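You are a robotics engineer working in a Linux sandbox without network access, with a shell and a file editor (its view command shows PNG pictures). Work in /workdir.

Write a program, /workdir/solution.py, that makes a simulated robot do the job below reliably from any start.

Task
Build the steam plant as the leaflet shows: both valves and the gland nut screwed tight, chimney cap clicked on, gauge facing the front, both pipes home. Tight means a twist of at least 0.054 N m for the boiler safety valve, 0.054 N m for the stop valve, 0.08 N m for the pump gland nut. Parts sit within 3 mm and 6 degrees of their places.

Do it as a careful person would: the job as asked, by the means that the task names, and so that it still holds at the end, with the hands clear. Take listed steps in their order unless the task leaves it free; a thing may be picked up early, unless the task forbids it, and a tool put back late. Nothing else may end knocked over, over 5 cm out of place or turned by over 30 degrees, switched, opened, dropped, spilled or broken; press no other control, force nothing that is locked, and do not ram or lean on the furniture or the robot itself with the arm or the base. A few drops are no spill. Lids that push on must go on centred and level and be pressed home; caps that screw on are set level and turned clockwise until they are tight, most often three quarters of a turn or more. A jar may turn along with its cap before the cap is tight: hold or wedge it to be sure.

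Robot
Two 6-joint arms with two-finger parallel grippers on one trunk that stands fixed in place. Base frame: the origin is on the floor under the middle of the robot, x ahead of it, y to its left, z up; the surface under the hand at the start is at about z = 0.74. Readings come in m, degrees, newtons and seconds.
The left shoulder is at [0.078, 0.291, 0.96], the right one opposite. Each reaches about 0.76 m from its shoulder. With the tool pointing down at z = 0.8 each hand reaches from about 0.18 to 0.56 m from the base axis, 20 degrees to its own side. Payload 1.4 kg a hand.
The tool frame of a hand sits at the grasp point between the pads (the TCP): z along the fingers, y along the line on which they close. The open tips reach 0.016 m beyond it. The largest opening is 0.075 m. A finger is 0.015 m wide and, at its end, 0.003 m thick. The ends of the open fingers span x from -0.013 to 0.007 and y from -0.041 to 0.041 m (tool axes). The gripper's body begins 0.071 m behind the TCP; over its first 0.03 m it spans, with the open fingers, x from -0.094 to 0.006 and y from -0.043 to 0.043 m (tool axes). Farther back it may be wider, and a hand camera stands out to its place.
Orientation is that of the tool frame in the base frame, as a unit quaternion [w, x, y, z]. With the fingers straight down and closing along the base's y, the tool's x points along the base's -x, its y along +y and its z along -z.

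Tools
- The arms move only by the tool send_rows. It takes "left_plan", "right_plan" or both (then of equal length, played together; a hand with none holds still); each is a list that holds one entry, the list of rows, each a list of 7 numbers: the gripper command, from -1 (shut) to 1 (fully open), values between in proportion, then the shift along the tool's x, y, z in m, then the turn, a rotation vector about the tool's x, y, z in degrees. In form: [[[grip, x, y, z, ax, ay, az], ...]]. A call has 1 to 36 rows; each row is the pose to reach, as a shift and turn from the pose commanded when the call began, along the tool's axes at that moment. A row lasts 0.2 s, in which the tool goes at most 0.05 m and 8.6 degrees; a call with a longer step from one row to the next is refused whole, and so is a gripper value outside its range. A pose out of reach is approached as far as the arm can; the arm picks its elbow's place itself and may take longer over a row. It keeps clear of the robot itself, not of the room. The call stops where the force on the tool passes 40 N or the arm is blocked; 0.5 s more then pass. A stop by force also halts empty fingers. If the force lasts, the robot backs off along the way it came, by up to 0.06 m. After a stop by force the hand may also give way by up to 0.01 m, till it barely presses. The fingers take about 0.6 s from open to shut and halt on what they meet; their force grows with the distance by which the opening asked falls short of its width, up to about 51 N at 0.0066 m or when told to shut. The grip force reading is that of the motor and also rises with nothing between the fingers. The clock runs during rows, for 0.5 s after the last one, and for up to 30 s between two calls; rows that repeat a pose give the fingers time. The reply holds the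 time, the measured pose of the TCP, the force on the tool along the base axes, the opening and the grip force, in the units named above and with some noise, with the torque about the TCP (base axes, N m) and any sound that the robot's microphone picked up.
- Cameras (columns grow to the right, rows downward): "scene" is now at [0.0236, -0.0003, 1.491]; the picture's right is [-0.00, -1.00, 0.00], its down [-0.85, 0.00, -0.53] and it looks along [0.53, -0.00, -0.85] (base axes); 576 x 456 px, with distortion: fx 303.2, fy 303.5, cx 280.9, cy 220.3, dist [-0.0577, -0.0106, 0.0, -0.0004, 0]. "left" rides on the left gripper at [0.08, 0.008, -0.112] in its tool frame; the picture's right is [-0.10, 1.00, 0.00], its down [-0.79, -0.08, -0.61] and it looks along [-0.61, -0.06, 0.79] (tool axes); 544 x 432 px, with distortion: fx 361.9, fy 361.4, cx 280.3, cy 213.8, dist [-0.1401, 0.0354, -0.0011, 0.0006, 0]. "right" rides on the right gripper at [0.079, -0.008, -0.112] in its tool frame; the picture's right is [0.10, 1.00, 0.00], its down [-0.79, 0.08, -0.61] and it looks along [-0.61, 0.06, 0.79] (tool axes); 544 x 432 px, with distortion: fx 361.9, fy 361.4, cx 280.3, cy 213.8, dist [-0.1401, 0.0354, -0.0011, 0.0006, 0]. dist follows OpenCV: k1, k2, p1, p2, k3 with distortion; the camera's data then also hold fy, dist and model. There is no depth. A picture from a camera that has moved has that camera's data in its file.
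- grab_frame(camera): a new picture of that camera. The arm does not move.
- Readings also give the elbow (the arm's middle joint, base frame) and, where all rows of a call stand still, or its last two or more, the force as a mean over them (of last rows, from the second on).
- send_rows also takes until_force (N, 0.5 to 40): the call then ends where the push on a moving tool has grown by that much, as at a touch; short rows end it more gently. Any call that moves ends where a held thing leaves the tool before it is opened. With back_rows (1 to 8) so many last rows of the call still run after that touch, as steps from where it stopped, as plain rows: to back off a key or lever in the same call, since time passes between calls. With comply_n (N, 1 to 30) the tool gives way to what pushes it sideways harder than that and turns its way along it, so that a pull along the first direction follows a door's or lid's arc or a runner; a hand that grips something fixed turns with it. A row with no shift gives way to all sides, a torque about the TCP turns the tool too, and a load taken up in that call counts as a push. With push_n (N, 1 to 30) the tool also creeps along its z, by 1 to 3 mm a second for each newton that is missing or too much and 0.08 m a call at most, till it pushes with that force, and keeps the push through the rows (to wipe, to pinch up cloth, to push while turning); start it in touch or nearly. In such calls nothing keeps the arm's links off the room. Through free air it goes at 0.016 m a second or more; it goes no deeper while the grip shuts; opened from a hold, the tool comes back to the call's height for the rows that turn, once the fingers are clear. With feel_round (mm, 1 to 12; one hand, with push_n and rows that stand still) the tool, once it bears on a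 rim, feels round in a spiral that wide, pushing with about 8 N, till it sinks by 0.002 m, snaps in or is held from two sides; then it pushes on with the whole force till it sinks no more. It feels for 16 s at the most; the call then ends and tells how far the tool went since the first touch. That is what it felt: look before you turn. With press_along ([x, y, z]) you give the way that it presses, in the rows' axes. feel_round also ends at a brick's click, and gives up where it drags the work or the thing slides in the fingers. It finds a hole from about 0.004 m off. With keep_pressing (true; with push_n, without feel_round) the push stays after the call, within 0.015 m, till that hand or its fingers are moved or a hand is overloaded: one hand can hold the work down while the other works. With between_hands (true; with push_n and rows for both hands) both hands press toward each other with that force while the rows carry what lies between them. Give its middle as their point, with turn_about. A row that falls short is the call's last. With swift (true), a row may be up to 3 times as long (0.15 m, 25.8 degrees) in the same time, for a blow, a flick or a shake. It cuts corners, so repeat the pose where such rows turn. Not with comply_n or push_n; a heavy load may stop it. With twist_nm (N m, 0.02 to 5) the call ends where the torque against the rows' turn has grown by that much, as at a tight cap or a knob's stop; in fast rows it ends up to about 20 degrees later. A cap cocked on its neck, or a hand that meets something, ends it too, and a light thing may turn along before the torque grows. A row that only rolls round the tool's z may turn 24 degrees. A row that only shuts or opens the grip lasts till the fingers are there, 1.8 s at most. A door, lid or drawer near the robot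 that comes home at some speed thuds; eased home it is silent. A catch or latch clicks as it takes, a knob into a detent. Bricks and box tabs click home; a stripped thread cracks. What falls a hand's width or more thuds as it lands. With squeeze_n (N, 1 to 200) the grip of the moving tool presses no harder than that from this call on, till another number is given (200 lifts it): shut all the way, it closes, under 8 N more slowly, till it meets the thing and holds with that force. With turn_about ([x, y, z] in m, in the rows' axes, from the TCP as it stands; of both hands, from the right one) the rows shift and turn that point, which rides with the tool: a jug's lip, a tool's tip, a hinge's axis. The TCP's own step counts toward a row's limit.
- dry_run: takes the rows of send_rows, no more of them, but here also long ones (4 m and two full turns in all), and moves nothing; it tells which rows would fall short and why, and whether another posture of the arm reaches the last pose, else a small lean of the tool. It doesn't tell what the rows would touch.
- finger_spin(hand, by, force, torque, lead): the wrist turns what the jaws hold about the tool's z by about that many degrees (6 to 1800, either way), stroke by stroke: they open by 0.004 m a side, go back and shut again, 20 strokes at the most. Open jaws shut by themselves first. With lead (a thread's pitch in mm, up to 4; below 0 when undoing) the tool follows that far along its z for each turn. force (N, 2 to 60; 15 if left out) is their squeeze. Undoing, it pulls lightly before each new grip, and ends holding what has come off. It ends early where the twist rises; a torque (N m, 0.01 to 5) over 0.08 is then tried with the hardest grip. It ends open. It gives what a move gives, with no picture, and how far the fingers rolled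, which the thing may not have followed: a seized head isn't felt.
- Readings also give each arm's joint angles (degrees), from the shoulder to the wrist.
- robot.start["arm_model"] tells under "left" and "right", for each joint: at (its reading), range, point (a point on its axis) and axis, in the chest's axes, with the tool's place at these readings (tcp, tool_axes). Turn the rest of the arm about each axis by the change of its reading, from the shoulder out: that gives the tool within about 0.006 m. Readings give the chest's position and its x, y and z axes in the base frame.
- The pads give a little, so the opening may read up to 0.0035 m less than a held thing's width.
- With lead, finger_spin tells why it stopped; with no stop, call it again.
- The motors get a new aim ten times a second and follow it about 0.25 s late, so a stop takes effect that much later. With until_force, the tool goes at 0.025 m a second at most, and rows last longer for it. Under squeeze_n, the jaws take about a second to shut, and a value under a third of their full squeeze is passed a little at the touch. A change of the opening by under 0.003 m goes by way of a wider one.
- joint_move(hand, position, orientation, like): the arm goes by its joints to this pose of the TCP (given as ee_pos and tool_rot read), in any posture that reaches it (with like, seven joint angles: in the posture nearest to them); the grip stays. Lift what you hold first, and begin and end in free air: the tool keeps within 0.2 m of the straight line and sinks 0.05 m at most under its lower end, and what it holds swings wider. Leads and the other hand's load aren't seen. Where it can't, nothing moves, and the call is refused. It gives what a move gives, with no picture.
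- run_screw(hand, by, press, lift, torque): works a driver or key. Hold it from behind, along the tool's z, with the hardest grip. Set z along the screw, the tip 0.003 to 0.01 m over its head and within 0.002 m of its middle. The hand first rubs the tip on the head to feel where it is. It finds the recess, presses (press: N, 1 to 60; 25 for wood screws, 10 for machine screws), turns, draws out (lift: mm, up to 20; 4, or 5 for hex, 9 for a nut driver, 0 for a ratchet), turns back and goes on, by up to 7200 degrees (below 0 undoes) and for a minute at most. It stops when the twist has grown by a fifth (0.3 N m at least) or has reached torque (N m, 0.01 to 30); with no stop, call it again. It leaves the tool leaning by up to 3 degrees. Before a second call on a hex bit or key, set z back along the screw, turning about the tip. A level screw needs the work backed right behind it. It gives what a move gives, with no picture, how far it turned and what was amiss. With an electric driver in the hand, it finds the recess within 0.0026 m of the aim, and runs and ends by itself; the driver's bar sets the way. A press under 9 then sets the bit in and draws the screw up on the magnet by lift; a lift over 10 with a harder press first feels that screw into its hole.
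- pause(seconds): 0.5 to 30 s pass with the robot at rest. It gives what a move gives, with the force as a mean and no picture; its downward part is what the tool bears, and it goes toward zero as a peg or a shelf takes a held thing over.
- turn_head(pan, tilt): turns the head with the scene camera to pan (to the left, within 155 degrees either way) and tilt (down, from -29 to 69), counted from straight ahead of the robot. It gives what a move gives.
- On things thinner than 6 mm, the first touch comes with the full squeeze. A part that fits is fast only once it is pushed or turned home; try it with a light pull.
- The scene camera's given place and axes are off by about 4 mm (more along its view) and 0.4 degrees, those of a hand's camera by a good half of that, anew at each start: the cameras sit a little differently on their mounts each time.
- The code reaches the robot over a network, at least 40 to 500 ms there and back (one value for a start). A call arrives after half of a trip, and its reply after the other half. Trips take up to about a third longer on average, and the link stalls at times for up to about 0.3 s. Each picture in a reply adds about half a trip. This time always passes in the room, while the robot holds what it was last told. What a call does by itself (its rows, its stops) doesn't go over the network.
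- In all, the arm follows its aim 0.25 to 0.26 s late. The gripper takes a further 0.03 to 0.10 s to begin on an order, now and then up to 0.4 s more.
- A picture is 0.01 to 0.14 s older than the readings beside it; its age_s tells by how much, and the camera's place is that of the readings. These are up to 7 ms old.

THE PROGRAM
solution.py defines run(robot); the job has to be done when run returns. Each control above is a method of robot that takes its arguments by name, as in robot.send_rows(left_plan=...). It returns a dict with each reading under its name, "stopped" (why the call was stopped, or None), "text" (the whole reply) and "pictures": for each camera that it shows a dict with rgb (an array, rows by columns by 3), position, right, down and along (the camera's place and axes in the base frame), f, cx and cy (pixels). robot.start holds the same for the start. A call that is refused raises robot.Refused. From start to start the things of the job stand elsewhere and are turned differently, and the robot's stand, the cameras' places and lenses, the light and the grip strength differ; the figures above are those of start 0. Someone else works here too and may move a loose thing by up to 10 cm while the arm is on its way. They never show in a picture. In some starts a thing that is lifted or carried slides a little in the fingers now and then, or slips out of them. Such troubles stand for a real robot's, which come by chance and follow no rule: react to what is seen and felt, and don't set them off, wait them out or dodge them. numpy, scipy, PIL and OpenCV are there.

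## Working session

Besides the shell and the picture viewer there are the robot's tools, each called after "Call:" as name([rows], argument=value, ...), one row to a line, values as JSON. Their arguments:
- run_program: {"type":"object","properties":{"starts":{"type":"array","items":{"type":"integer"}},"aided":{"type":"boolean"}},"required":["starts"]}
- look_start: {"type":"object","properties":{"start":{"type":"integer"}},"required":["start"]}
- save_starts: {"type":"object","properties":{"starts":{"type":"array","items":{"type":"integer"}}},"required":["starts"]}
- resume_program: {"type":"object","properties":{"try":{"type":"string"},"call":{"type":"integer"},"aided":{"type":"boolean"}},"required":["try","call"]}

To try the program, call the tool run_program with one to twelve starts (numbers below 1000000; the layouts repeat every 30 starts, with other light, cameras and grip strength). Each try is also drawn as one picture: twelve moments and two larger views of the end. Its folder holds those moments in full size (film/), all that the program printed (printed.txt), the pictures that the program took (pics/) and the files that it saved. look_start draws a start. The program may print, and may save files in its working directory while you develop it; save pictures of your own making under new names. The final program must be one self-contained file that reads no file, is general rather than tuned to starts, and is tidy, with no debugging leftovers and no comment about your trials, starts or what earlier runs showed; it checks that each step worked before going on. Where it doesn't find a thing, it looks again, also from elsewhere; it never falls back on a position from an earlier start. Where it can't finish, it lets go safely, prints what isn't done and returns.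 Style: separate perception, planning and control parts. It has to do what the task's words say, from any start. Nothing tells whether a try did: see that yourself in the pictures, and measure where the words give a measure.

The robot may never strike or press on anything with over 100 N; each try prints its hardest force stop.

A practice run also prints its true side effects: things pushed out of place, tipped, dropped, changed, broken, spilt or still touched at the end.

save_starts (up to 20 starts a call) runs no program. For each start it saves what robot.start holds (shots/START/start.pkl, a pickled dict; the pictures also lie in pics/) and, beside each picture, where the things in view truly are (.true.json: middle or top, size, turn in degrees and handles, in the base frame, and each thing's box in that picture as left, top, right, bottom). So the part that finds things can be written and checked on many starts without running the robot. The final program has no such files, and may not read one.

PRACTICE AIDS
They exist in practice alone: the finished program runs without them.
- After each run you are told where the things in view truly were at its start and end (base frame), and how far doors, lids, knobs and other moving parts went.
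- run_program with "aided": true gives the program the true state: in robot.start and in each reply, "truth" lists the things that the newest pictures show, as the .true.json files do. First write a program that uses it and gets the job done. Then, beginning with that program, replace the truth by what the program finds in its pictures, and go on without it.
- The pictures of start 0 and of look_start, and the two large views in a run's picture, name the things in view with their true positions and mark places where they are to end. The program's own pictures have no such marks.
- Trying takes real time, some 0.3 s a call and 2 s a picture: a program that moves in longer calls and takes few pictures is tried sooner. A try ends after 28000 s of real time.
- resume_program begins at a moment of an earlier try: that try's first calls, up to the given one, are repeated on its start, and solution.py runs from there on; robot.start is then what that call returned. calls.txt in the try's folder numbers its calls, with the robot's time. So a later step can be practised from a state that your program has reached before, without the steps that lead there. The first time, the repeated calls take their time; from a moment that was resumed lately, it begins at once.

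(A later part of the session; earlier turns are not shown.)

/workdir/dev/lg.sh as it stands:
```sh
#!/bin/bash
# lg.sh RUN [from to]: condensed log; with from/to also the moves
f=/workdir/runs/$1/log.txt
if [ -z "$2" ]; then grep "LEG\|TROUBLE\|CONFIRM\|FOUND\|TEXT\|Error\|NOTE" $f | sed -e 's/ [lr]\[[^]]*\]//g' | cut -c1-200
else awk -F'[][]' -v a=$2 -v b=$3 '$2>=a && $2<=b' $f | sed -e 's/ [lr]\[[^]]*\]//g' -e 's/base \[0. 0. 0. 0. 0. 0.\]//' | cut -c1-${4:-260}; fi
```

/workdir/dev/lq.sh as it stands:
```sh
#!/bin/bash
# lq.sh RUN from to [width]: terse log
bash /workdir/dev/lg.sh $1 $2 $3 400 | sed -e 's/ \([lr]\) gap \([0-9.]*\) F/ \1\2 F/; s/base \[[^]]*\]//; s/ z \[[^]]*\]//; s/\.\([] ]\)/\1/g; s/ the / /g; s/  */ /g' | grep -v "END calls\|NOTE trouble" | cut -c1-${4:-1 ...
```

Call:
run_program(starts=[151,152,156,163,164,165,166,167,168,169,170,171], aided=true)

```text
start 151: the program ran to its end; ended at 2219 s after 1356 calls; force stops 0; side effects: none; picture: runs/031_start151/film.png
truly, at the start (base frame, m): gas burner middle [0.612, 0.358, 0.749], turned -67.0 degrees; firebox middle [0.415, 0.308, 0.775], turned 87.0 degrees; upright boiler middle [0.621, 0.248, 0.799], turned 12.0 degrees; tall chimney middle [0.64, 0.17, 0.786], turned -95.0 degrees; small boiler gauge middle [0.448, 0.019, 0.776], turned 155.0 degrees; feed pump middle [0.786, -0.256, 0.776], turned -35.0 degrees; pump ram middle [0.486, -0.263, 0.758], turned 92.0 degrees; water strainer middle [0.358, -0.299, 0.749], turned 91.0 degrees; feed tank lid middle [0.479, -0.42, 0.753], turned 23.0 degrees; wide copper pipe middle [0.435, -0.045, 0.782], turned -90.0 degrees; narrow copper pipe middle [0.435, -0.14, 0.776], turned -90.0 degrees; boiler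 safety valve middle [0.527, 0.145, 0.757], turned 44.0 degrees; stop valve middle [0.57, 0.17, 0.763], turned -90.0 degrees; copper chimney cap middle [0.449, 0.085, 0.757], turned -134.0 degrees; pump gland nut middle [0.43, -0.225, 0.757], turned -90.0 degrees; steam plant board middle [0.535, -0.03, 0.757], turned -90.0 degrees
truly, at the end (base frame, m): firebox middle [0.569, 0.065, 0.783], turned 89.0 degrees; upright boiler middle [0.569, 0.056, 0.852], turned -91.0 degrees; tall chimney middle [0.569, 0.065, 0.927], turned -120.0 degrees; small boiler gauge middle [0.532, 0.066, 0.897], turned -91.0 degrees; feed pump middle [0.569, -0.042, 0.793], turned -90.0 degrees; pump ram middle [0.569, -0.042, 0.83], turned 138.0 degrees; copper feed tank middle [0.569, -0.121, 0.788], turned -90.0 degrees; feed tank lid middle [0.569, -0.128, 0.821], turned 50.0 degrees; wide copper pipe middle [0.569, 0.003, 0.84], turned -90.0 degrees; narrow copper pipe middle [0.57, -0.078, 0.834], turned -90.0 degrees; boiler safety valve middle [0.569, 0.084, 0.909], turned 130.0 degrees; stop valve middle [0.569, 0.045, 0.908], turned -85.0 degrees; copper chimney cap middle [0.569, 0.065, 0.964], turned -135.0 degrees; pump gland nut middle [0.569, -0.042, 0.831], turned -49.0 degrees
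failed [] calls 1356 pics 351 sim 2219s real 3431s waiting 2835s cpu 364s

start 152: the program ran to its end; ended at 1619 s after 896 calls; force stops 0; side effects: none; picture: runs/031_start152/film.png
truly, at the start (base frame, m): gas burner middle [0.313, -0.035, 0.749], turned 10.0 degrees; firebox middle [0.377, 0.346, 0.775], turned -163.0 degrees; upright boiler middle [0.559, 0.506, 0.775], turned 172.0 degrees; tall chimney middle [0.605, 0.282, 0.786], turned 46.0 degrees; small boiler gauge middle [0.385, 0.135, 0.779], turned -90.0 degrees; feed pump middle [0.565, -0.117, 0.785], turned -64.0 degrees; pump ram middle [0.488, -0.251, 0.758], turned -7.0 degrees; copper feed tank middle [0.601, -0.253, 0.78], turned -45.0 degrees; water strainer middle [0.309, -0.136, 0.762], turned -9.0 degrees; feed tank lid middle [0.425, -0.285, 0.762], turned -42.0 degrees; wide copper pipe middle [0.385, 0.055, 0.782], turned -90.0 degrees; narrow copper pipe middle [0.385, -0.04, 0.776], turned -90.0 degrees; boiler safety valve middle [0.466, 0.302, 0.757], turned -13.0 degrees; stop valve middle [0.52, 0.27, 0.763], turned -90.0 degrees; copper chimney cap middle [0.372, 0.201, 0.757], turned -169.0 degrees; pump gland nut middle [0.386, -0.136, 0.757], turned -76.0 degrees
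truly, at the end (base frame, m): firebox middle [0.519, 0.165, 0.783], turned -91.0 degrees; upright boiler middle [0.519, 0.156, 0.852], turned -91.0 degrees; tall chimney middle [0.519, 0.165, 0.927], turned 28.0 degrees; small boiler gauge middle [0.482, 0.166, 0.897], turned -89.0 degrees; feed pump middle [0.519, 0.059, 0.793], turned -90.0 degrees; pump ram middle [0.519, 0.058, 0.83], turned 124.0 degrees; copper feed tank middle [0.519, -0.021, 0.788], turned -90.0 degrees; feed tank lid middle [0.519, -0.028, 0.821], turned -9.0 degrees; wide copper pipe middle [0.519, 0.103, 0.84], turned -89.0 degrees; narrow copper pipe middle [0.52, 0.022, 0.834], turned -90.0 degrees; boiler safety valve middle [0.519, 0.185, 0.909], turned -41.0 degrees; stop valve middle [0.519, 0.146, 0.908], turned -115.0 degrees; copper chimney cap middle [0.519, 0.165, 0.964], turned -170.0 degrees; pump gland nut middle [0.519, 0.059, 0.831], turned -4.0 degrees
failed [] calls 896 pics 188 sim 1618s real 2990s waiting 2680s cpu 154s

start 156: the program ran to its end; ended at 1504 s after 901 calls; force stops 0; side effects: none; picture: runs/031_start156/film.png
truly, at the start (base frame, m): gas burner middle [0.307, -0.096, 0.749], turned -79.0 degrees; firebox middle [0.431, 0.449, 0.766], turned 56.0 degrees; upright boiler middle [0.498, 0.284, 0.799], turned -82.0 degrees; tall chimney middle [0.59, 0.22, 0.786], turned -95.0 degrees; small boiler gauge middle [0.385, 0.085, 0.779], turned -90.0 degrees; feed pump middle [0.653, 0.013, 0.782], turned 104.0 degrees; pump ram middle [0.566, -0.379, 0.783], turned 76.0 degrees; copper feed tank middle [0.477, -0.2, 0.78], turned 2.0 degrees; water strainer middle [0.497, -0.308, 0.771], turned -106.0 degrees;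 feed tank lid middle [0.645, -0.124, 0.76], turned -68.0 degrees; wide copper pipe middle [0.385, 0.005, 0.782], turned -90.0 degrees; narrow copper pipe middle [0.385, -0.09, 0.776], turned -90.0 degrees; boiler safety valve middle [0.455, 0.22, 0.767], turned -90.0 degrees; stop valve middle [0.52, 0.22, 0.763], turned -90.0 degrees; copper chimney cap middle [0.385, 0.139, 0.757], turned -179.0 degrees; pump gland nut middle [0.361, -0.182, 0.757], turned -31.0 degrees
truly, at the end (base frame, m): firebox middle [0.519, 0.115, 0.783], turned 90.0 degrees; upright boiler middle [0.519, 0.106, 0.852], turned -90.0 degrees; tall chimney middle [0.519, 0.115, 0.927], turned -103.0 degrees; small boiler gauge middle [0.482, 0.115, 0.897], turned -90.0 degrees; feed pump middle [0.52, 0.009, 0.793], turned 90.0 degrees; pump ram middle [0.519, 0.009, 0.83], turned 112.0 degrees; copper feed tank middle [0.52, -0.07, 0.788], turned -90.0 degrees; feed tank lid middle [0.52, -0.077, 0.821], turned -6.0 degrees; wide copper pipe middle [0.52, 0.053, 0.84], turned -90.0 degrees; narrow copper pipe middle [0.52, -0.028, 0.834], turned -90.0 degrees; boiler safety valve middle [0.52, 0.134, 0.909], turned -87.0 degrees; stop valve middle [0.519, 0.095, 0.908], turned 13.0 degrees; copper chimney cap middle [0.519, 0.115, 0.964], turned -175.0 degrees; pump gland nut middle [0.52, 0.009, 0.831], turned -16.0 degrees
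failed [] calls 901 pics 212 sim 1504s real 2850s waiting 2526s cpu 162s

start 163: the program ran to its end; ended at 1323 s after 772 calls; force stops 0; side effects: none; picture: runs/031_start163/film.png
truly, at the start (base frame, m): gas burner middle [0.514, 0.361, 0.758], turned 115.0 degrees; firebox middle [0.651, 0.241, 0.772], turned 3.0 degrees; upright boiler middle [0.39, 0.457, 0.794], turned 55.0 degrees; tall chimney middle [0.572, 0.252, 0.786], turned -38.0 degrees; small boiler gauge middle [0.385, 0.135, 0.779], turned -90.0 degrees; feed pump middle [0.633, 0.147, 0.785], turned -84.0 degrees; pump ram middle [0.631, -0.195, 0.754], turned 86.0 degrees; copper feed tank middle [0.562, -0.273, 0.78], turned -18.0 degrees; water strainer middle [0.55, -0.185, 0.771], turned 142.0 degrees; feed tank lid middle [0.422, -0.274, 0.762], turned 102.0 degrees; wide copper pipe middle [0.385, 0.055, 0.782], turned -90.0 degrees; narrow copper pipe middle [0.385, -0.04, 0.776], turned -90.0 degrees; boiler safety valve middle [0.455, 0.27, 0.767], turned -90.0 degrees; stop valve middle [0.52, 0.27, 0.763], turned -90.0 degrees; copper chimney cap middle [0.385, 0.2, 0.757], turned -90.0 degrees; pump gland nut middle [0.38, -0.125, 0.757], turned -90.0 degrees
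truly, at the end (base frame, m): firebox middle [0.52, 0.165, 0.783], turned 90.0 degrees; upright boiler middle [0.52, 0.156, 0.852], turned -90.0 degrees; tall chimney middle [0.52, 0.165, 0.927], turned -27.0 degrees; small boiler gauge middle [0.483, 0.165, 0.897], turned -89.0 degrees; feed pump middle [0.52, 0.059, 0.793], turned -91.0 degrees; pump ram middle [0.52, 0.059, 0.83], turned 163.0 degrees; copper feed tank middle [0.519, -0.021, 0.788], turned -89.0 degrees; feed tank lid middle [0.519, -0.028, 0.821], turned 128.0 degrees; wide copper pipe middle [0.52, 0.103, 0.84], turned -90.0 degrees; narrow copper pipe middle [0.519, 0.022, 0.834], turned -91.0 degrees; boiler safety valve middle [0.52, 0.185, 0.909], turned -115.0 degrees; stop valve middle [0.52, 0.146, 0.908], turned -74.0 degrees; copper chimney cap middle [0.52, 0.165, 0.964], turned -87.0 degrees; pump gland nut middle [0.52, 0.059, 0.831], turned -19.0 degrees
failed [] calls 772 pics 178 sim 1323s real 2563s waiting 2274s cpu 127s

start 164: the program ran to its end; ended at 1595 s after 834 calls; force stops 0; side effects: none; picture: runs/031_start164/film.png
truly, at the start (base frame, m): gas burner middle [0.374, 0.28, 0.758], turned 69.0 degrees; firebox middle [0.382, 0.377, 0.775], turned -38.0 degrees; upright boiler middle [0.554, 0.406, 0.795], turned 73.0 degrees; tall chimney middle [0.59, 0.22, 0.786], turned -95.0 degrees; small boiler gauge middle [0.385, 0.085, 0.779], turned -90.0 degrees; feed pump middle [0.42, -0.372, 0.776], turned 32.0 degrees; pump ram middle [0.413, -0.252, 0.758], turned -28.0 degrees; copper feed tank middle [0.569, -0.376, 0.775], turned -176.0 degrees; feed tank lid middle [0.325, -0.259, 0.76], turned -178.0 degrees; wide copper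 pipe middle [0.385, 0.005, 0.782], turned -90.0 degrees; narrow copper pipe middle [0.385, -0.09, 0.776], turned -90.0 degrees; boiler safety valve middle [0.455, 0.22, 0.767], turned -90.0 degrees; stop valve middle [0.52, 0.22, 0.763], turned -90.0 degrees; copper chimney cap middle [0.4, 0.143, 0.757], turned 95.0 degrees; pump gland nut middle [0.38, -0.175, 0.757], turned -90.0 degrees; steam plant board middle [0.485, 0.02, 0.757], turned -90.0 degrees
truly, at the end (base frame, m): firebox middle [0.52, 0.115, 0.783], turned -91.0 degrees; upright boiler middle [0.519, 0.106, 0.852], turned -91.0 degrees; tall chimney middle [0.52, 0.115, 0.927], turned -95.0 degrees; small boiler gauge middle [0.483, 0.115, 0.897], turned -89.0 degrees; feed pump middle [0.52, 0.009, 0.793], turned 90.0 degrees; pump ram middle [0.519, 0.008, 0.83], turned 114.0 degrees; copper feed tank middle [0.519, -0.071, 0.788], turned -90.0 degrees; feed tank lid middle [0.519, -0.078, 0.821], turned 90.0 degrees; wide copper pipe middle [0.52, 0.053, 0.84], turned -89.0 degrees; narrow copper pipe middle [0.52, -0.028, 0.834], turned -91.0 degrees; boiler safety valve middle [0.52, 0.134, 0.909], turned -120.0 degrees; stop valve middle [0.52, 0.095, 0.908], turned -78.0 degrees; copper chimney cap middle [0.52, 0.115, 0.964], turned 101.0 degrees; pump gland nut middle [0.52, 0.009, 0.831], turned -65.0 degrees
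failed [] calls 834 pics 167 sim 1595s real 2755s waiting 2485s cpu 115s

start 165: the program ran to its end; ended at 1992 s after 1103 calls; force stops 1, the hardest at 40 N; side effects: none; picture: runs/031_start165/film.png
truly, at the start (base frame, m): gas burner middle [0.561, 0.142, 0.758], turned 30.0 degrees; firebox middle [0.314, 0.23, 0.775], turned 60.0 degrees; upright boiler middle [0.459, 0.312, 0.799], turned 26.0 degrees; tall chimney middle [0.54, 0.22, 0.786], turned -95.0 degrees; small boiler gauge middle [0.357, 0.042, 0.756], turned 16.0 degrees; feed pump middle [0.502, -0.182, 0.785], turned -61.0 degrees; pump ram middle [0.603, -0.066, 0.783], turned -149.0 degrees; copper feed tank middle [0.578, -0.279, 0.78], turned -178.0 degrees; water strainer middle [0.427, -0.316, 0.771], turned 177.0 degrees; feed tank lid middle [0.272, -0.335, 0.759], turned -48.0 degrees; wide copper pipe middle [0.335, 0.005, 0.782], turned -90.0 degrees; narrow copper pipe middle [0.335, -0.09, 0.776], turned -90.0 degrees; boiler safety valve middle [0.405, 0.22, 0.767], turned -90.0 degrees; stop valve middle [0.46, 0.21, 0.763], turned -14.0 degrees; copper chimney cap middle [0.331, 0.13, 0.757], turned -98.0 degrees; pump gland nut middle [0.345, -0.194, 0.757], turned -128.0 degrees
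truly, at the end (base frame, m): firebox middle [0.47, 0.115, 0.783], turned 89.0 degrees; upright boiler middle [0.469, 0.106, 0.852], turned -91.0 degrees; tall chimney middle [0.469, 0.115, 0.927], turned -8.0 degrees; small boiler gauge middle [0.432, 0.116, 0.897], turned -89.0 degrees; feed pump middle [0.47, 0.009, 0.793], turned -89.0 degrees; pump ram middle [0.47, 0.008, 0.83], turned -142.0 degrees; copper feed tank middle [0.47, -0.07, 0.788], turned -90.0 degrees; feed tank lid middle [0.47, -0.077, 0.821], turned 26.0 degrees; wide copper pipe middle [0.469, 0.053, 0.84], turned -89.0 degrees; narrow copper pipe middle [0.47, -0.028, 0.834], turned -90.0 degrees; boiler safety valve middle [0.47, 0.134, 0.909], turned -94.0 degrees; stop valve middle [0.469, 0.095, 0.908], turned -54.0 degrees; copper chimney cap middle [0.469, 0.115, 0.964], turned -82.0 degrees; pump gland nut middle [0.47, 0.009, 0.831], turned -98.0 degrees
failed [] calls 1103 pics 302 sim 1992s real 3159s waiting 2666s cpu 302s

start 166: the program ran to its end; ended at 1337 s after 796 calls; force stops 0; side effects: none; picture: runs/031_start166/film.png
truly, at the start (base frame, m): gas burner middle [0.267, -0.087, 0.749], turned 163.0 degrees; firebox middle [0.342, 0.346, 0.773], turned -27.0 degrees; upright boiler middle [0.538, 0.401, 0.775], turned -178.0 degrees; tall chimney middle [0.54, 0.17, 0.786], turned -95.0 degrees; small boiler gauge middle [0.335, 0.035, 0.779], turned -90.0 degrees; feed pump middle [0.603, -0.007, 0.782], turned 97.0 degrees; pump ram middle [0.411, -0.21, 0.758], turned -83.0 degrees; copper feed tank middle [0.57, -0.383, 0.78], turned 180.0 degrees; water strainer middle [0.568, -0.108, 0.771], turned 104.0 degrees; feed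 tank lid middle [0.372, -0.481, 0.753], turned 97.0 degrees; wide copper pipe middle [0.335, -0.045, 0.782], turned -90.0 degrees; narrow copper pipe middle [0.335, -0.14, 0.776], turned -90.0 degrees; boiler safety valve middle [0.405, 0.17, 0.767], turned -90.0 degrees; stop valve middle [0.468, 0.185, 0.763], turned 95.0 degrees; copper chimney cap middle [0.335, 0.1, 0.757], turned -90.0 degrees; pump gland nut middle [0.33, -0.225, 0.757], turned -90.0 degrees
truly, at the end (base frame, m): firebox middle [0.469, 0.065, 0.783], turned -90.0 degrees; upright boiler middle [0.469, 0.057, 0.852], turned -90.0 degrees; tall chimney middle [0.469, 0.065, 0.927], turned -103.0 degrees; small boiler gauge middle [0.432, 0.065, 0.897], turned -88.0 degrees; feed pump middle [0.469, -0.041, 0.793], turned 90.0 degrees; pump ram middle [0.468, -0.04, 0.83], turned -153.0 degrees; copper feed tank middle [0.469, -0.12, 0.788], turned -90.0 degrees; feed tank lid middle [0.468, -0.127, 0.821], turned -166.0 degrees; wide copper pipe middle [0.468, 0.004, 0.84], turned -90.0 degrees; narrow copper pipe middle [0.469, -0.078, 0.834], turned -90.0 degrees; boiler safety valve middle [0.469, 0.085, 0.909], turned -130.0 degrees; stop valve middle [0.469, 0.046, 0.908], turned 81.0 degrees; copper chimney cap middle [0.469, 0.065, 0.964], turned -88.0 degrees; pump gland nut middle [0.469, -0.041, 0.831], turned -58.0 degrees
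failed [] calls 796 pics 167 sim 1337s real 2660s waiting 2360s cpu 143s

start 167: the program ran to its end; ended at 1599 s after 912 calls; force stops 0; side effects: none; picture: runs/031_start167/film.png
truly, at the start (base frame, m): gas burner middle [0.652, 0.336, 0.753], turned -65.0 degrees; firebox middle [0.449, 0.512, 0.775], turned -33.0 degrees; upright boiler middle [0.621, 0.543, 0.797], turned -109.0 degrees; small boiler gauge middle [0.385, 0.235, 0.779], turned -90.0 degrees; feed pump middle [0.634, -0.145, 0.785], turned -127.0 degrees; pump ram middle [0.6, 0.042, 0.758], turned -5.0 degrees; copper feed tank middle [0.375, -0.117, 0.78], turned -84.0 degrees; water strainer middle [0.612, -0.065, 0.771], turned -71.0 degrees; feed tank lid middle [0.419, -0.223, 0.753], turned 68.0 degrees; wide copper pipe middle [0.385, 0.155, 0.782], turned -90.0 degrees; narrow copper pipe middle [0.385, 0.06, 0.776], turned -90.0 degrees; boiler safety valve middle [0.429, 0.393, 0.757], turned -134.0 degrees; copper chimney cap middle [0.385, 0.3, 0.757], turned -90.0 degrees; pump gland nut middle [0.392, -0.045, 0.757], turned 44.0 degrees; steam plant board middle [0.485, 0.17, 0.757], turned -90.0 degrees; plant bedplate middle [0.52, 0.17, 0.756], turned -90.0 degrees
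truly, at the end (base frame, m): firebox middle [0.519, 0.265, 0.783], turned -90.0 degrees; upright boiler middle [0.519, 0.257, 0.852], turned -90.0 degrees; tall chimney middle [0.519, 0.265, 0.927], turned -101.0 degrees; small boiler gauge middle [0.482, 0.265, 0.897], turned -89.0 degrees; feed pump middle [0.519, 0.159, 0.793], turned -90.0 degrees; pump ram middle [0.519, 0.159, 0.83], turned 75.0 degrees; copper feed tank middle [0.519, 0.08, 0.788], turned -90.0 degrees; feed tank lid middle [0.518, 0.072, 0.821], turned 113.0 degrees; wide copper pipe middle [0.519, 0.203, 0.84], turned -90.0 degrees; narrow copper pipe middle [0.519, 0.122, 0.834], turned -90.0 degrees; boiler safety valve middle [0.519, 0.285, 0.909], turned 48.0 degrees; stop valve middle [0.519, 0.246, 0.908], turned -77.0 degrees; copper chimney cap middle [0.519, 0.265, 0.964], turned -84.0 degrees; pump gland nut middle [0.519, 0.159, 0.831], turned 92.0 degrees
failed [] calls 912 pics 223 sim 1598s real 2859s waiting 2528s cpu 171s

start 168: the program ran to its end; ended at 1487 s after 911 calls; force stops 0; side effects: none; picture: runs/031_start168/film.png
truly, at the start (base frame, m): gas burner middle [0.35, 0.264, 0.749], turned 149.0 degrees; firebox middle [0.669, 0.271, 0.775], turned -14.0 degrees; upright boiler middle [0.422, 0.382, 0.79], turned -119.0 degrees; tall chimney middle [0.64, 0.17, 0.786], turned -95.0 degrees; small boiler gauge middle [0.435, 0.035, 0.779], turned -90.0 degrees; feed pump middle [0.495, -0.424, 0.776], turned 167.0 degrees; pump ram middle [0.373, -0.087, 0.783], turned -7.0 degrees; copper feed tank middle [0.674, -0.466, 0.771], turned 14.0 degrees; water strainer middle [0.507, -0.326, 0.771], turned -14.0 degrees;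 feed tank lid middle [0.508, -0.238, 0.762], turned -156.0 degrees; wide copper pipe middle [0.435, -0.045, 0.782], turned -90.0 degrees; narrow copper pipe middle [0.435, -0.14, 0.776], turned -90.0 degrees; boiler safety valve middle [0.505, 0.17, 0.767], turned -90.0 degrees; stop valve middle [0.576, 0.184, 0.763], turned -123.0 degrees; copper chimney cap middle [0.418, 0.105, 0.757], turned -99.0 degrees; pump gland nut middle [0.432, -0.209, 0.757], turned 22.0 degrees
truly, at the end (base frame, m): firebox middle [0.569, 0.065, 0.783], turned -91.0 degrees; upright boiler middle [0.569, 0.056, 0.852], turned -91.0 degrees; tall chimney middle [0.569, 0.065, 0.927], turned -112.0 degrees; small boiler gauge middle [0.532, 0.066, 0.897], turned -89.0 degrees; feed pump middle [0.569, -0.041, 0.793], turned -90.0 degrees; pump ram middle [0.569, -0.041, 0.83], turned -7.0 degrees; copper feed tank middle [0.57, -0.12, 0.788], turned -90.0 degrees; feed tank lid middle [0.57, -0.127, 0.821], turned -152.0 degrees; wide copper pipe middle [0.569, 0.003, 0.84], turned -90.0 degrees; narrow copper pipe middle [0.569, -0.078, 0.834], turned -89.0 degrees; boiler safety valve middle [0.569, 0.085, 0.909], turned -73.0 degrees; stop valve middle [0.569, 0.046, 0.908], turned -127.0 degrees; copper chimney cap middle [0.569, 0.065, 0.964], turned -102.0 degrees; pump gland nut middle [0.569, -0.041, 0.831], turned 48.0 degrees
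failed [] calls 911 pics 175 sim 1487s real 2806s waiting 2540s cpu 123s

start 169: the program ran to its end; ended at 1476 s after 945 calls; force stops 0; side effects: none; picture: runs/031_start169/film.png
truly, at the start (base frame, m): gas burner middle [0.7, 0.276, 0.754], turned -20.0 degrees; firebox middle [0.486, 0.361, 0.771], turned 42.0 degrees; upright boiler middle [0.422, 0.205, 0.799], turned -136.0 degrees; tall chimney middle [0.64, 0.17, 0.786], turned -95.0 degrees; small boiler gauge middle [0.435, 0.035, 0.779], turned -90.0 degrees; feed pump middle [0.362, -0.073, 0.781], turned 65.0 degrees; pump ram middle [0.669, -0.259, 0.754], turned 104.0 degrees; copper feed tank middle [0.575, -0.291, 0.78], turned 69.0 degrees; water strainer middle [0.511, -0.415, 0.762], turned 173.0 degrees; feed tank lid middle [0.37, -0.242, 0.759], turned -69.0 degrees; wide copper pipe middle [0.435, -0.045, 0.782], turned -90.0 degrees; narrow copper pipe middle [0.435, -0.14, 0.776], turned -90.0 degrees; boiler safety valve middle [0.505, 0.17, 0.767], turned -90.0 degrees; stop valve middle [0.57, 0.17, 0.763], turned -90.0 degrees; copper chimney cap middle [0.435, 0.1, 0.757], turned -90.0 degrees; pump gland nut middle [0.452, -0.225, 0.757], turned -100.0 degrees
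truly, at the end (base frame, m): firebox middle [0.57, 0.065, 0.783], turned -91.0 degrees; upright boiler middle [0.569, 0.056, 0.852], turned -90.0 degrees; tall chimney middle [0.569, 0.065, 0.927], turned -107.0 degrees; small boiler gauge middle [0.533, 0.065, 0.897], turned -91.0 degrees; feed pump middle [0.57, -0.042, 0.793], turned 90.0 degrees; pump ram middle [0.569, -0.042, 0.83], turned 123.0 degrees; copper feed tank middle [0.569, -0.121, 0.788], turned -90.0 degrees; feed tank lid middle [0.57, -0.128, 0.821], turned -68.0 degrees; wide copper pipe middle [0.569, 0.003, 0.84], turned -90.0 degrees; narrow copper pipe middle [0.569, -0.078, 0.834], turned -90.0 degrees; boiler safety valve middle [0.57, 0.084, 0.909], turned -92.0 degrees; stop valve middle [0.569, 0.045, 0.908], turned -95.0 degrees; copper chimney cap middle [0.569, 0.065, 0.964], turned -86.0 degrees; pump gland nut middle [0.57, -0.042, 0.831], turned -64.0 degrees
failed [] calls 945 pics 185 sim 1476s real 2843s waiting 2559s cpu 134s

start 170: the program ran to its end; ended at 1716 s after 1149 calls; force stops 0; side effects: none; picture: runs/031_start170/film.png
truly, at the start (base frame, m): gas burner middle [0.421, 0.157, 0.754], turned 7.0 degrees; firebox middle [0.451, 0.362, 0.771], turned -1.0 degrees; upright boiler middle [0.677, 0.305, 0.799], turned 172.0 degrees; tall chimney middle [0.69, 0.17, 0.786], turned -95.0 degrees; small boiler gauge middle [0.503, 0.047, 0.776], turned 116.0 degrees; feed pump middle [0.41, -0.064, 0.781], turned -173.0 degrees; pump ram middle [0.555, -0.292, 0.758], turned -43.0 degrees; copper feed tank middle [0.677, -0.406, 0.777], turned 75.0 degrees; water strainer middle [0.444, -0.006, 0.771], turned 14.0 degrees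; feed tank lid middle [0.521, -0.397, 0.76], turned -152.0 degrees; wide copper pipe middle [0.485, -0.045, 0.782], turned -90.0 degrees; narrow copper pipe middle [0.485, -0.14, 0.776], turned -90.0 degrees; boiler safety valve middle [0.555, 0.17, 0.767], turned -90.0 degrees; stop valve middle [0.606, 0.18, 0.763], turned -6.0 degrees; copper chimney cap middle [0.485, 0.1, 0.757], turned -90.0 degrees; pump gland nut middle [0.48, -0.225, 0.757], turned -90.0 degrees
truly, at the end (base frame, m): firebox middle [0.62, 0.065, 0.783], turned -90.0 degrees; upright boiler middle [0.62, 0.056, 0.852], turned -91.0 degrees; tall chimney middle [0.621, 0.065, 0.927], turned -99.0 degrees; small boiler gauge middle [0.583, 0.065, 0.897], turned -89.0 degrees; feed pump middle [0.62, -0.041, 0.793], turned 90.0 degrees; pump ram middle [0.62, -0.041, 0.83], turned 125.0 degrees; copper feed tank middle [0.62, -0.12, 0.788], turned -90.0 degrees; feed tank lid middle [0.62, -0.128, 0.821], turned -72.0 degrees; wide copper pipe middle [0.62, 0.003, 0.84], turned -90.0 degrees; narrow copper pipe middle [0.62, -0.078, 0.834], turned -90.0 degrees; boiler safety valve middle [0.62, 0.084, 0.909], turned -79.0 degrees; stop valve middle [0.62, 0.045, 0.908], turned -25.0 degrees; copper chimney cap middle [0.621, 0.065, 0.964], turned -88.0 degrees; pump gland nut middle [0.62, -0.041, 0.831], turned -60.0 degrees
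failed [] calls 1149 pics 214 sim 1716s real 3106s waiting 2741s cpu 169s

start 171: the program ran to its end; ended at 2215 s after 1262 calls; force stops 0; side effects: none; picture: runs/031_start171/film.png
truly, at the start (base frame, m): gas burner middle [0.533, 0.404, 0.758], turned 162.0 degrees; firebox middle [0.517, 0.497, 0.772], turned 30.0 degrees; upright boiler middle [0.654, 0.551, 0.775], turned -12.0 degrees; tall chimney middle [0.59, 0.32, 0.786], turned -95.0 degrees; small boiler gauge middle [0.385, 0.185, 0.779], turned -90.0 degrees; feed pump middle [0.45, -0.086, 0.785], turned -127.0 degrees; pump ram middle [0.455, -0.186, 0.758], turned -61.0 degrees; copper feed tank middle [0.589, -0.221, 0.78], turned 42.0 degrees; water strainer middle [0.308, 0.003, 0.749], turned -91.0 degrees; feed tank lid middle [0.328, -0.227, 0.761], turned 128.0 degrees; wide copper pipe middle [0.385, 0.105, 0.782], turned -90.0 degrees; narrow copper pipe middle [0.385, 0.01, 0.776], turned -90.0 degrees; boiler safety valve middle [0.455, 0.32, 0.767], turned -90.0 degrees; stop valve middle [0.538, 0.331, 0.763], turned -176.0 degrees; copper chimney cap middle [0.399, 0.268, 0.757], turned 87.0 degrees; pump gland nut middle [0.38, -0.075, 0.757], turned -90.0 degrees
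truly, at the end (base frame, m): firebox middle [0.521, 0.215, 0.783], turned -91.0 degrees; upright boiler middle [0.521, 0.207, 0.852], turned -91.0 degrees; tall chimney middle [0.521, 0.216, 0.927], turned -111.0 degrees; small boiler gauge middle [0.484, 0.216, 0.897], turned -90.0 degrees; feed pump middle [0.521, 0.109, 0.793], turned -90.0 degrees; pump ram middle [0.521, 0.11, 0.83], turned 148.0 degrees; copper feed tank middle [0.52, 0.03, 0.788], turned -90.0 degrees; feed tank lid middle [0.52, 0.023, 0.821], turned -159.0 degrees; wide copper pipe middle [0.521, 0.154, 0.84], turned -90.0 degrees; narrow copper pipe middle [0.521, 0.072, 0.834], turned -91.0 degrees; boiler safety valve middle [0.521, 0.235, 0.909], turned -71.0 degrees; stop valve middle [0.521, 0.196, 0.908], turned -163.0 degrees; copper chimney cap middle [0.521, 0.216, 0.964], turned 89.0 degrees; pump gland nut middle [0.521, 0.109, 0.831], turned -48.0 degrees
failed [] calls 1262 pics 352 sim 2215s real 3456s waiting 2862s cpu 376s
```

```bash
cd /workdir && cat dev/pb.sh && W=1100 bash dev/pb.sh '031_start*'
```

```text
#!/bin/bash
# pb.sh RUN...: problems only
for r in "$@"; do for d in /workdir/runs/$r; do echo "## $(basename $d): $(grep "NOTE\|TEXT\|Error" $d/log.txt | grep -v "heard: snap'\]\|found {} missing \[\]\|NOTE missing \[\]" | sed -e 's/ [lr]\[[^]]*\]//g' -e 's/NOTE //; s/trouble: //; s/the //g; s/ calls.*//; s/; commanded pose.*//; s/stopped in row/row/; s/ *$//' | cut -c1-110 | awk '{k=$0; sub(/^\[[0-9]*\] /,"",k); if(k==p){n++}else{if(n>1)printf " x%d",n; printf "; %s",$0; n=1}; p=k}END{if(n>1)printf " x%d",n}' | cut -c1-${W:-900})"; done; done
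## 031_start151: ; [39] found {'strainer': np.float64(0.75)} missing []; [114] TEXT ['heard: thud', 'row 11 (left hand): held thing left tool; [114] reset send [-10. -1. 11. -12. -28. -60.]; [121] boiler has left jaws; [158] reset follow [-0. 1. -2. 0. 1. 0.]; [169] review []; [258] reset follow [-0. -0. -1. 1. 0. 0.]; [475] TEXT ['row 2 (left hand): held thing left tool; [475] reset send [-4. 29. -28. 12. 26. 34.]; [481] reset follow [0. -1. -0. 0. -0. -0.]; [484] gauge has left jaws; [536] review []; [536] there is no way to take gauge to its seat; [670] reset follow [-0. 1. 0. -1. -0. 0.]; [745] strainer is not where it was x2; [835] strainer is nowhere to be seen; [873] strainer is not where it was; [920] strainer is nowhere to be seen; [972] strainer is not where it was; [1051] jaws do not get back to gland nut; [1059] review []; [1232] reset follow [0. -0. -2. 1. -0. 0.]; [1343] reset follow [-0. -0. -1. 1. 0. 0.]; [1354] review []; [1356] failed []
## 031_start152: ; [264] stop valve is not where it was; [300] stop valve lies otherwise than planned; [594] strainer is not where it was; [894] review []; [896] failed []
## 031_start156: ; [247] stop valve is not where it was; [488] pump lies otherwise than planned; [802] wide pipe does not go in; [816] review [] x2; [901] failed []
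## 031_start163: ; [770] review []; [772] failed []
## 031_start164: ; [145] late jaws; [831] review []; [834] failed []
## 031_start165: ; [109] TEXT ['row 9 (left hand): held thing left tool; [109] reset send [-25. 12. -22. 11. 0. -60.]; [115] boiler has left jaws; [123] TEXT ['row 11 (left hand): force on tool passed its limit at 40 N (readings are from after stop); [123] reset send [-0. 4. 3. -6. -0. -0.]; [163] review []; [176] reset follow [0. -2. 1. 0. -0. -0.]; [359] gauge lies otherwise than planned x4; [457] TEXT ['row 9 (left hand): held thing left tool; [457] reset send [-7. 2. -5. 12. -2. -4.]; [462] chimney has left jaws; [520] review []; [522] reset follow [-1. -1. 2. -0. 0. 1.]; [546] chimney lies otherwise than planned; [642] TEXT ['row 9 (right hand): held thing left tool; [642] reset send [17. 20. -19. 13. -12. -36.]; [647] pump has left jaws; [703] review []; [713] TEXT ['row 3 (right hand): held thing left tool; [713] reset send [-0. 1. 0. 2. -1. 0.]; [718] pump has left jaws; [762] found {'ram': np.float64(0.34)} missing []; [770] review []; [782] reset follow [-0. 1. -0. -0. 0. -0.]; [826] strainer is not where it was; [999] ram lies otherwise than planned; [1101] review []; [1103] failed []
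## 031_start166: ; [147] no clear path for left arm x3; [151] late jaws; [794] review []; [796] failed []
## 031_start167: ; [89] firebox has shifted in jaws; [348] chimney has shifted in jaws; [409] TEXT ['row 10 (left hand): held thing left tool; [409] reset send [7. 1. 5. -4. -3. -9.]; [415] tank has left jaws; [419] reset follow [1. 1. 0. -0. 2. -1.]; [506] review []; [602] reset follow [-0. -1. 1. -0. 0. -0.]; [609] gland nut is not where it was; [789] ram lies otherwise than planned; [910] review []; [912] failed []
## 031_start168: ; [572] pump is not where it was; [630] reset follow [0. -0. -1. 1. -0. -0.]; [909] review []; [911] failed []
## 031_start169: ; [62] burner lies otherwise than planned; [558] reset follow [-0. -0. -1. 1. 0. -0.]; [783] reset follow [0. 0. 1. -0. 0. 0.]; [805] ram is not where it was; [932] reset follow [-0. -0. -1. 1. -0. 0.]; [943] review []; [945] failed []
## 031_start170: ; [38] found {'strainer': np.float64(0.75)} missing []; [537] reset follow [-0. 1. -4. 2. 0. 0.]; [618] TEXT ['heard: snap', 'row 10 (left hand): arm was blocked; [618] reset send [0. 5. 4. 11. -1. 0.]; [629] review []; [754] reset follow [0. -0. -2. 1. -0. 0.]; [972] ram is not where it was; [1147] review []; [1149] failed []
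## 031_start171: ; [130] reset follow [0. -1. -0. 0. 0. 0.]; [159] boiler has shifted in jaws; [163] review []; [163] there is no way to take boiler to its seat; [221] safety valve lies otherwise than planned; [494] tank is not where it was; [500] late jaws; [572] strainer lies otherwise than planned; [594] strainer is not where it was x3; [755] there is no way to take strainer to its seat; [816] strainer is not where it was x3; [1260] review []; [1262] failed []
```

```bash
cd /workdir && bash dev/lq.sh 031_start165 104 128 200; echo; bash dev/lq.sh 031_start170 606 622 200
```

```text
[104] 2 l68.4 F[1 -0 0] tcp-part[0.8 -0.1 -0.9] 
[105] 1 l54.0 F[0 0 -0] tcp-part[0.2 -0.1 -0.6] 
[106] 3 l54.0 F[1 1 -6] off[-25.1 194 -48.4] rot[1.1 0.1 116.5] 
[107] 2 l54.0 F[5 1 -5] off[-18 195.9 -38.1] rot[-0 -0.5 116.2] 
[108] 5 r74.7 F[1 2 -1] 
[109] TEXT ['stopped in row 9 (left hand): held thing left tool; commanded pose is now measured one'] 
[109] NOTE reset send [-25 12 -22 11 0 -60] 
[110] TROUBLE in send boiler has left jaws 
[110] TROUBLE boiler has left jaws TRUE [0.488, 0.305, 0.799] yaw -21.0 tilt 0 
[111] 2 l0.0 F[2 1 1] tcp-part[0.8 -1.2 -1] 
[112] 1 l68.1 F[-2 -0 -0] tcp-part[0.5 -1.1 -0.7] 
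[113] 3 l68.1 F[2 0 -1] tcp-part[0.5 -0.5 27.7] 
[114] 2 l68.1 F[0 -0 -1] tcp-part[0.6 -0.6 27.5] 
[115] 3 l68.1 F[-3 1 -0] tcp-part[-0.2 -0.7 85.6] 
[116] 13 r74.7 F[-2 -3 0] 
[118] 9 r74.7 F[-1 -1 1]
[120] 33 r74.7 F[-2 2 -3]
[121] 14 l75.0 F[-0 1 0] tcp-part[-15.5 68 57.3] 
[123] TEXT ['stopped in row 11 (left hand): force on tool passed its limit at 40 N (the readings are from after stop); commanded pose is now measured one']
[123] NOTE reset send [-0 4 3 -6 -0 -0] 
[124] TROUBLE in send left arm fell short: stopped in row 11 (left hand): force on tool passed its limit at 40 N (the readings are from after stop); commanded pose is now measured one 
[125] 16 l75.0 F[-0 -1 -2] tcp-part[-233.9 237.6 153.7] 
[127] FOUND boiler [481.78 309.03 799.37] q 1.00 TRUE [0.488, 0.305, 0.799] yaw -21.0 tilt 0 
[128] 7 l0.0 F[1 0 0] tcp-part[-204.7 136.2 134.4] 

[606] 2 l40.2 F[1 -1 -0] tcp-part[1 0.2 -0.6] 
[607] 1 l26.5 F[0 -0 0] tcp-part[0.7 0.2 -0.6] 
[608] 2 l26.5 F[0 -0 -1] off[-135.7 35.8 -194] rot[-0.1 -0.5 -2.1] 
[609] 13 r75.1 F[4 2 1] 
[610] 15 l26.5 F[0 0 -0] off[-0.5 1.6 16.6] rot[0.4 0.6 -0.1] 
[612] measure cap q 0.68 in hand [-1.2 0.6 -0] [-0.1 2.4 -0.8] [0.95, 0.82] l26.5 F[0 0 -0] off[-0.7 0.8 18.3] rot[0.4 3 0.3] TRUE [0.619, 0.065, 0.983] yaw -88.0 tilt 1
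[613] 3 l26.5 F[0 -1 1] off[0.1 0.3 18.7] rot[-0.3 -0.1 0] 
[614] 2 l26.5 F[4 -2 1] off[-0.3 1.5 9] rot[-0 0 0.1] 
[615] 2 l26.5 F[0 -0 0] off[0.2 -0.9 9.7] rot[-0.1 -0.3 -0.1] 
[616] 3 l26.5 F[-1 0 -0] off[-2 2.8 4.6] rot[0.3 0.6 0.1] 
[617] 20 l26.5 F[-5 2 2] off[-1 0.2 0.1] rot[0.4 0.6 0.2] 
[618] TEXT ['heard: snap', 'stopped in row 10 (left hand): arm was blocked; commanded pose is now measured one'] 
[618] NOTE reset send [0 5 4 11 -1 0] 
[619] TROUBLE in send left arm fell short: stopped in row 10 (left hand): arm was blocked; commanded pose is now measured one 
[620] 2 l26.5 F[0 -1 -0] off[-1 -1 0.1] rot[0.2 0.1 -0.2] 
[621] 1 l39.4 F[-0 -0 0] tcp-part[-0.9 -1.1 -1.7] 
[622] 3 l39.4 F[2 -1 0] tcp-part[-25.5 5 16] 
```

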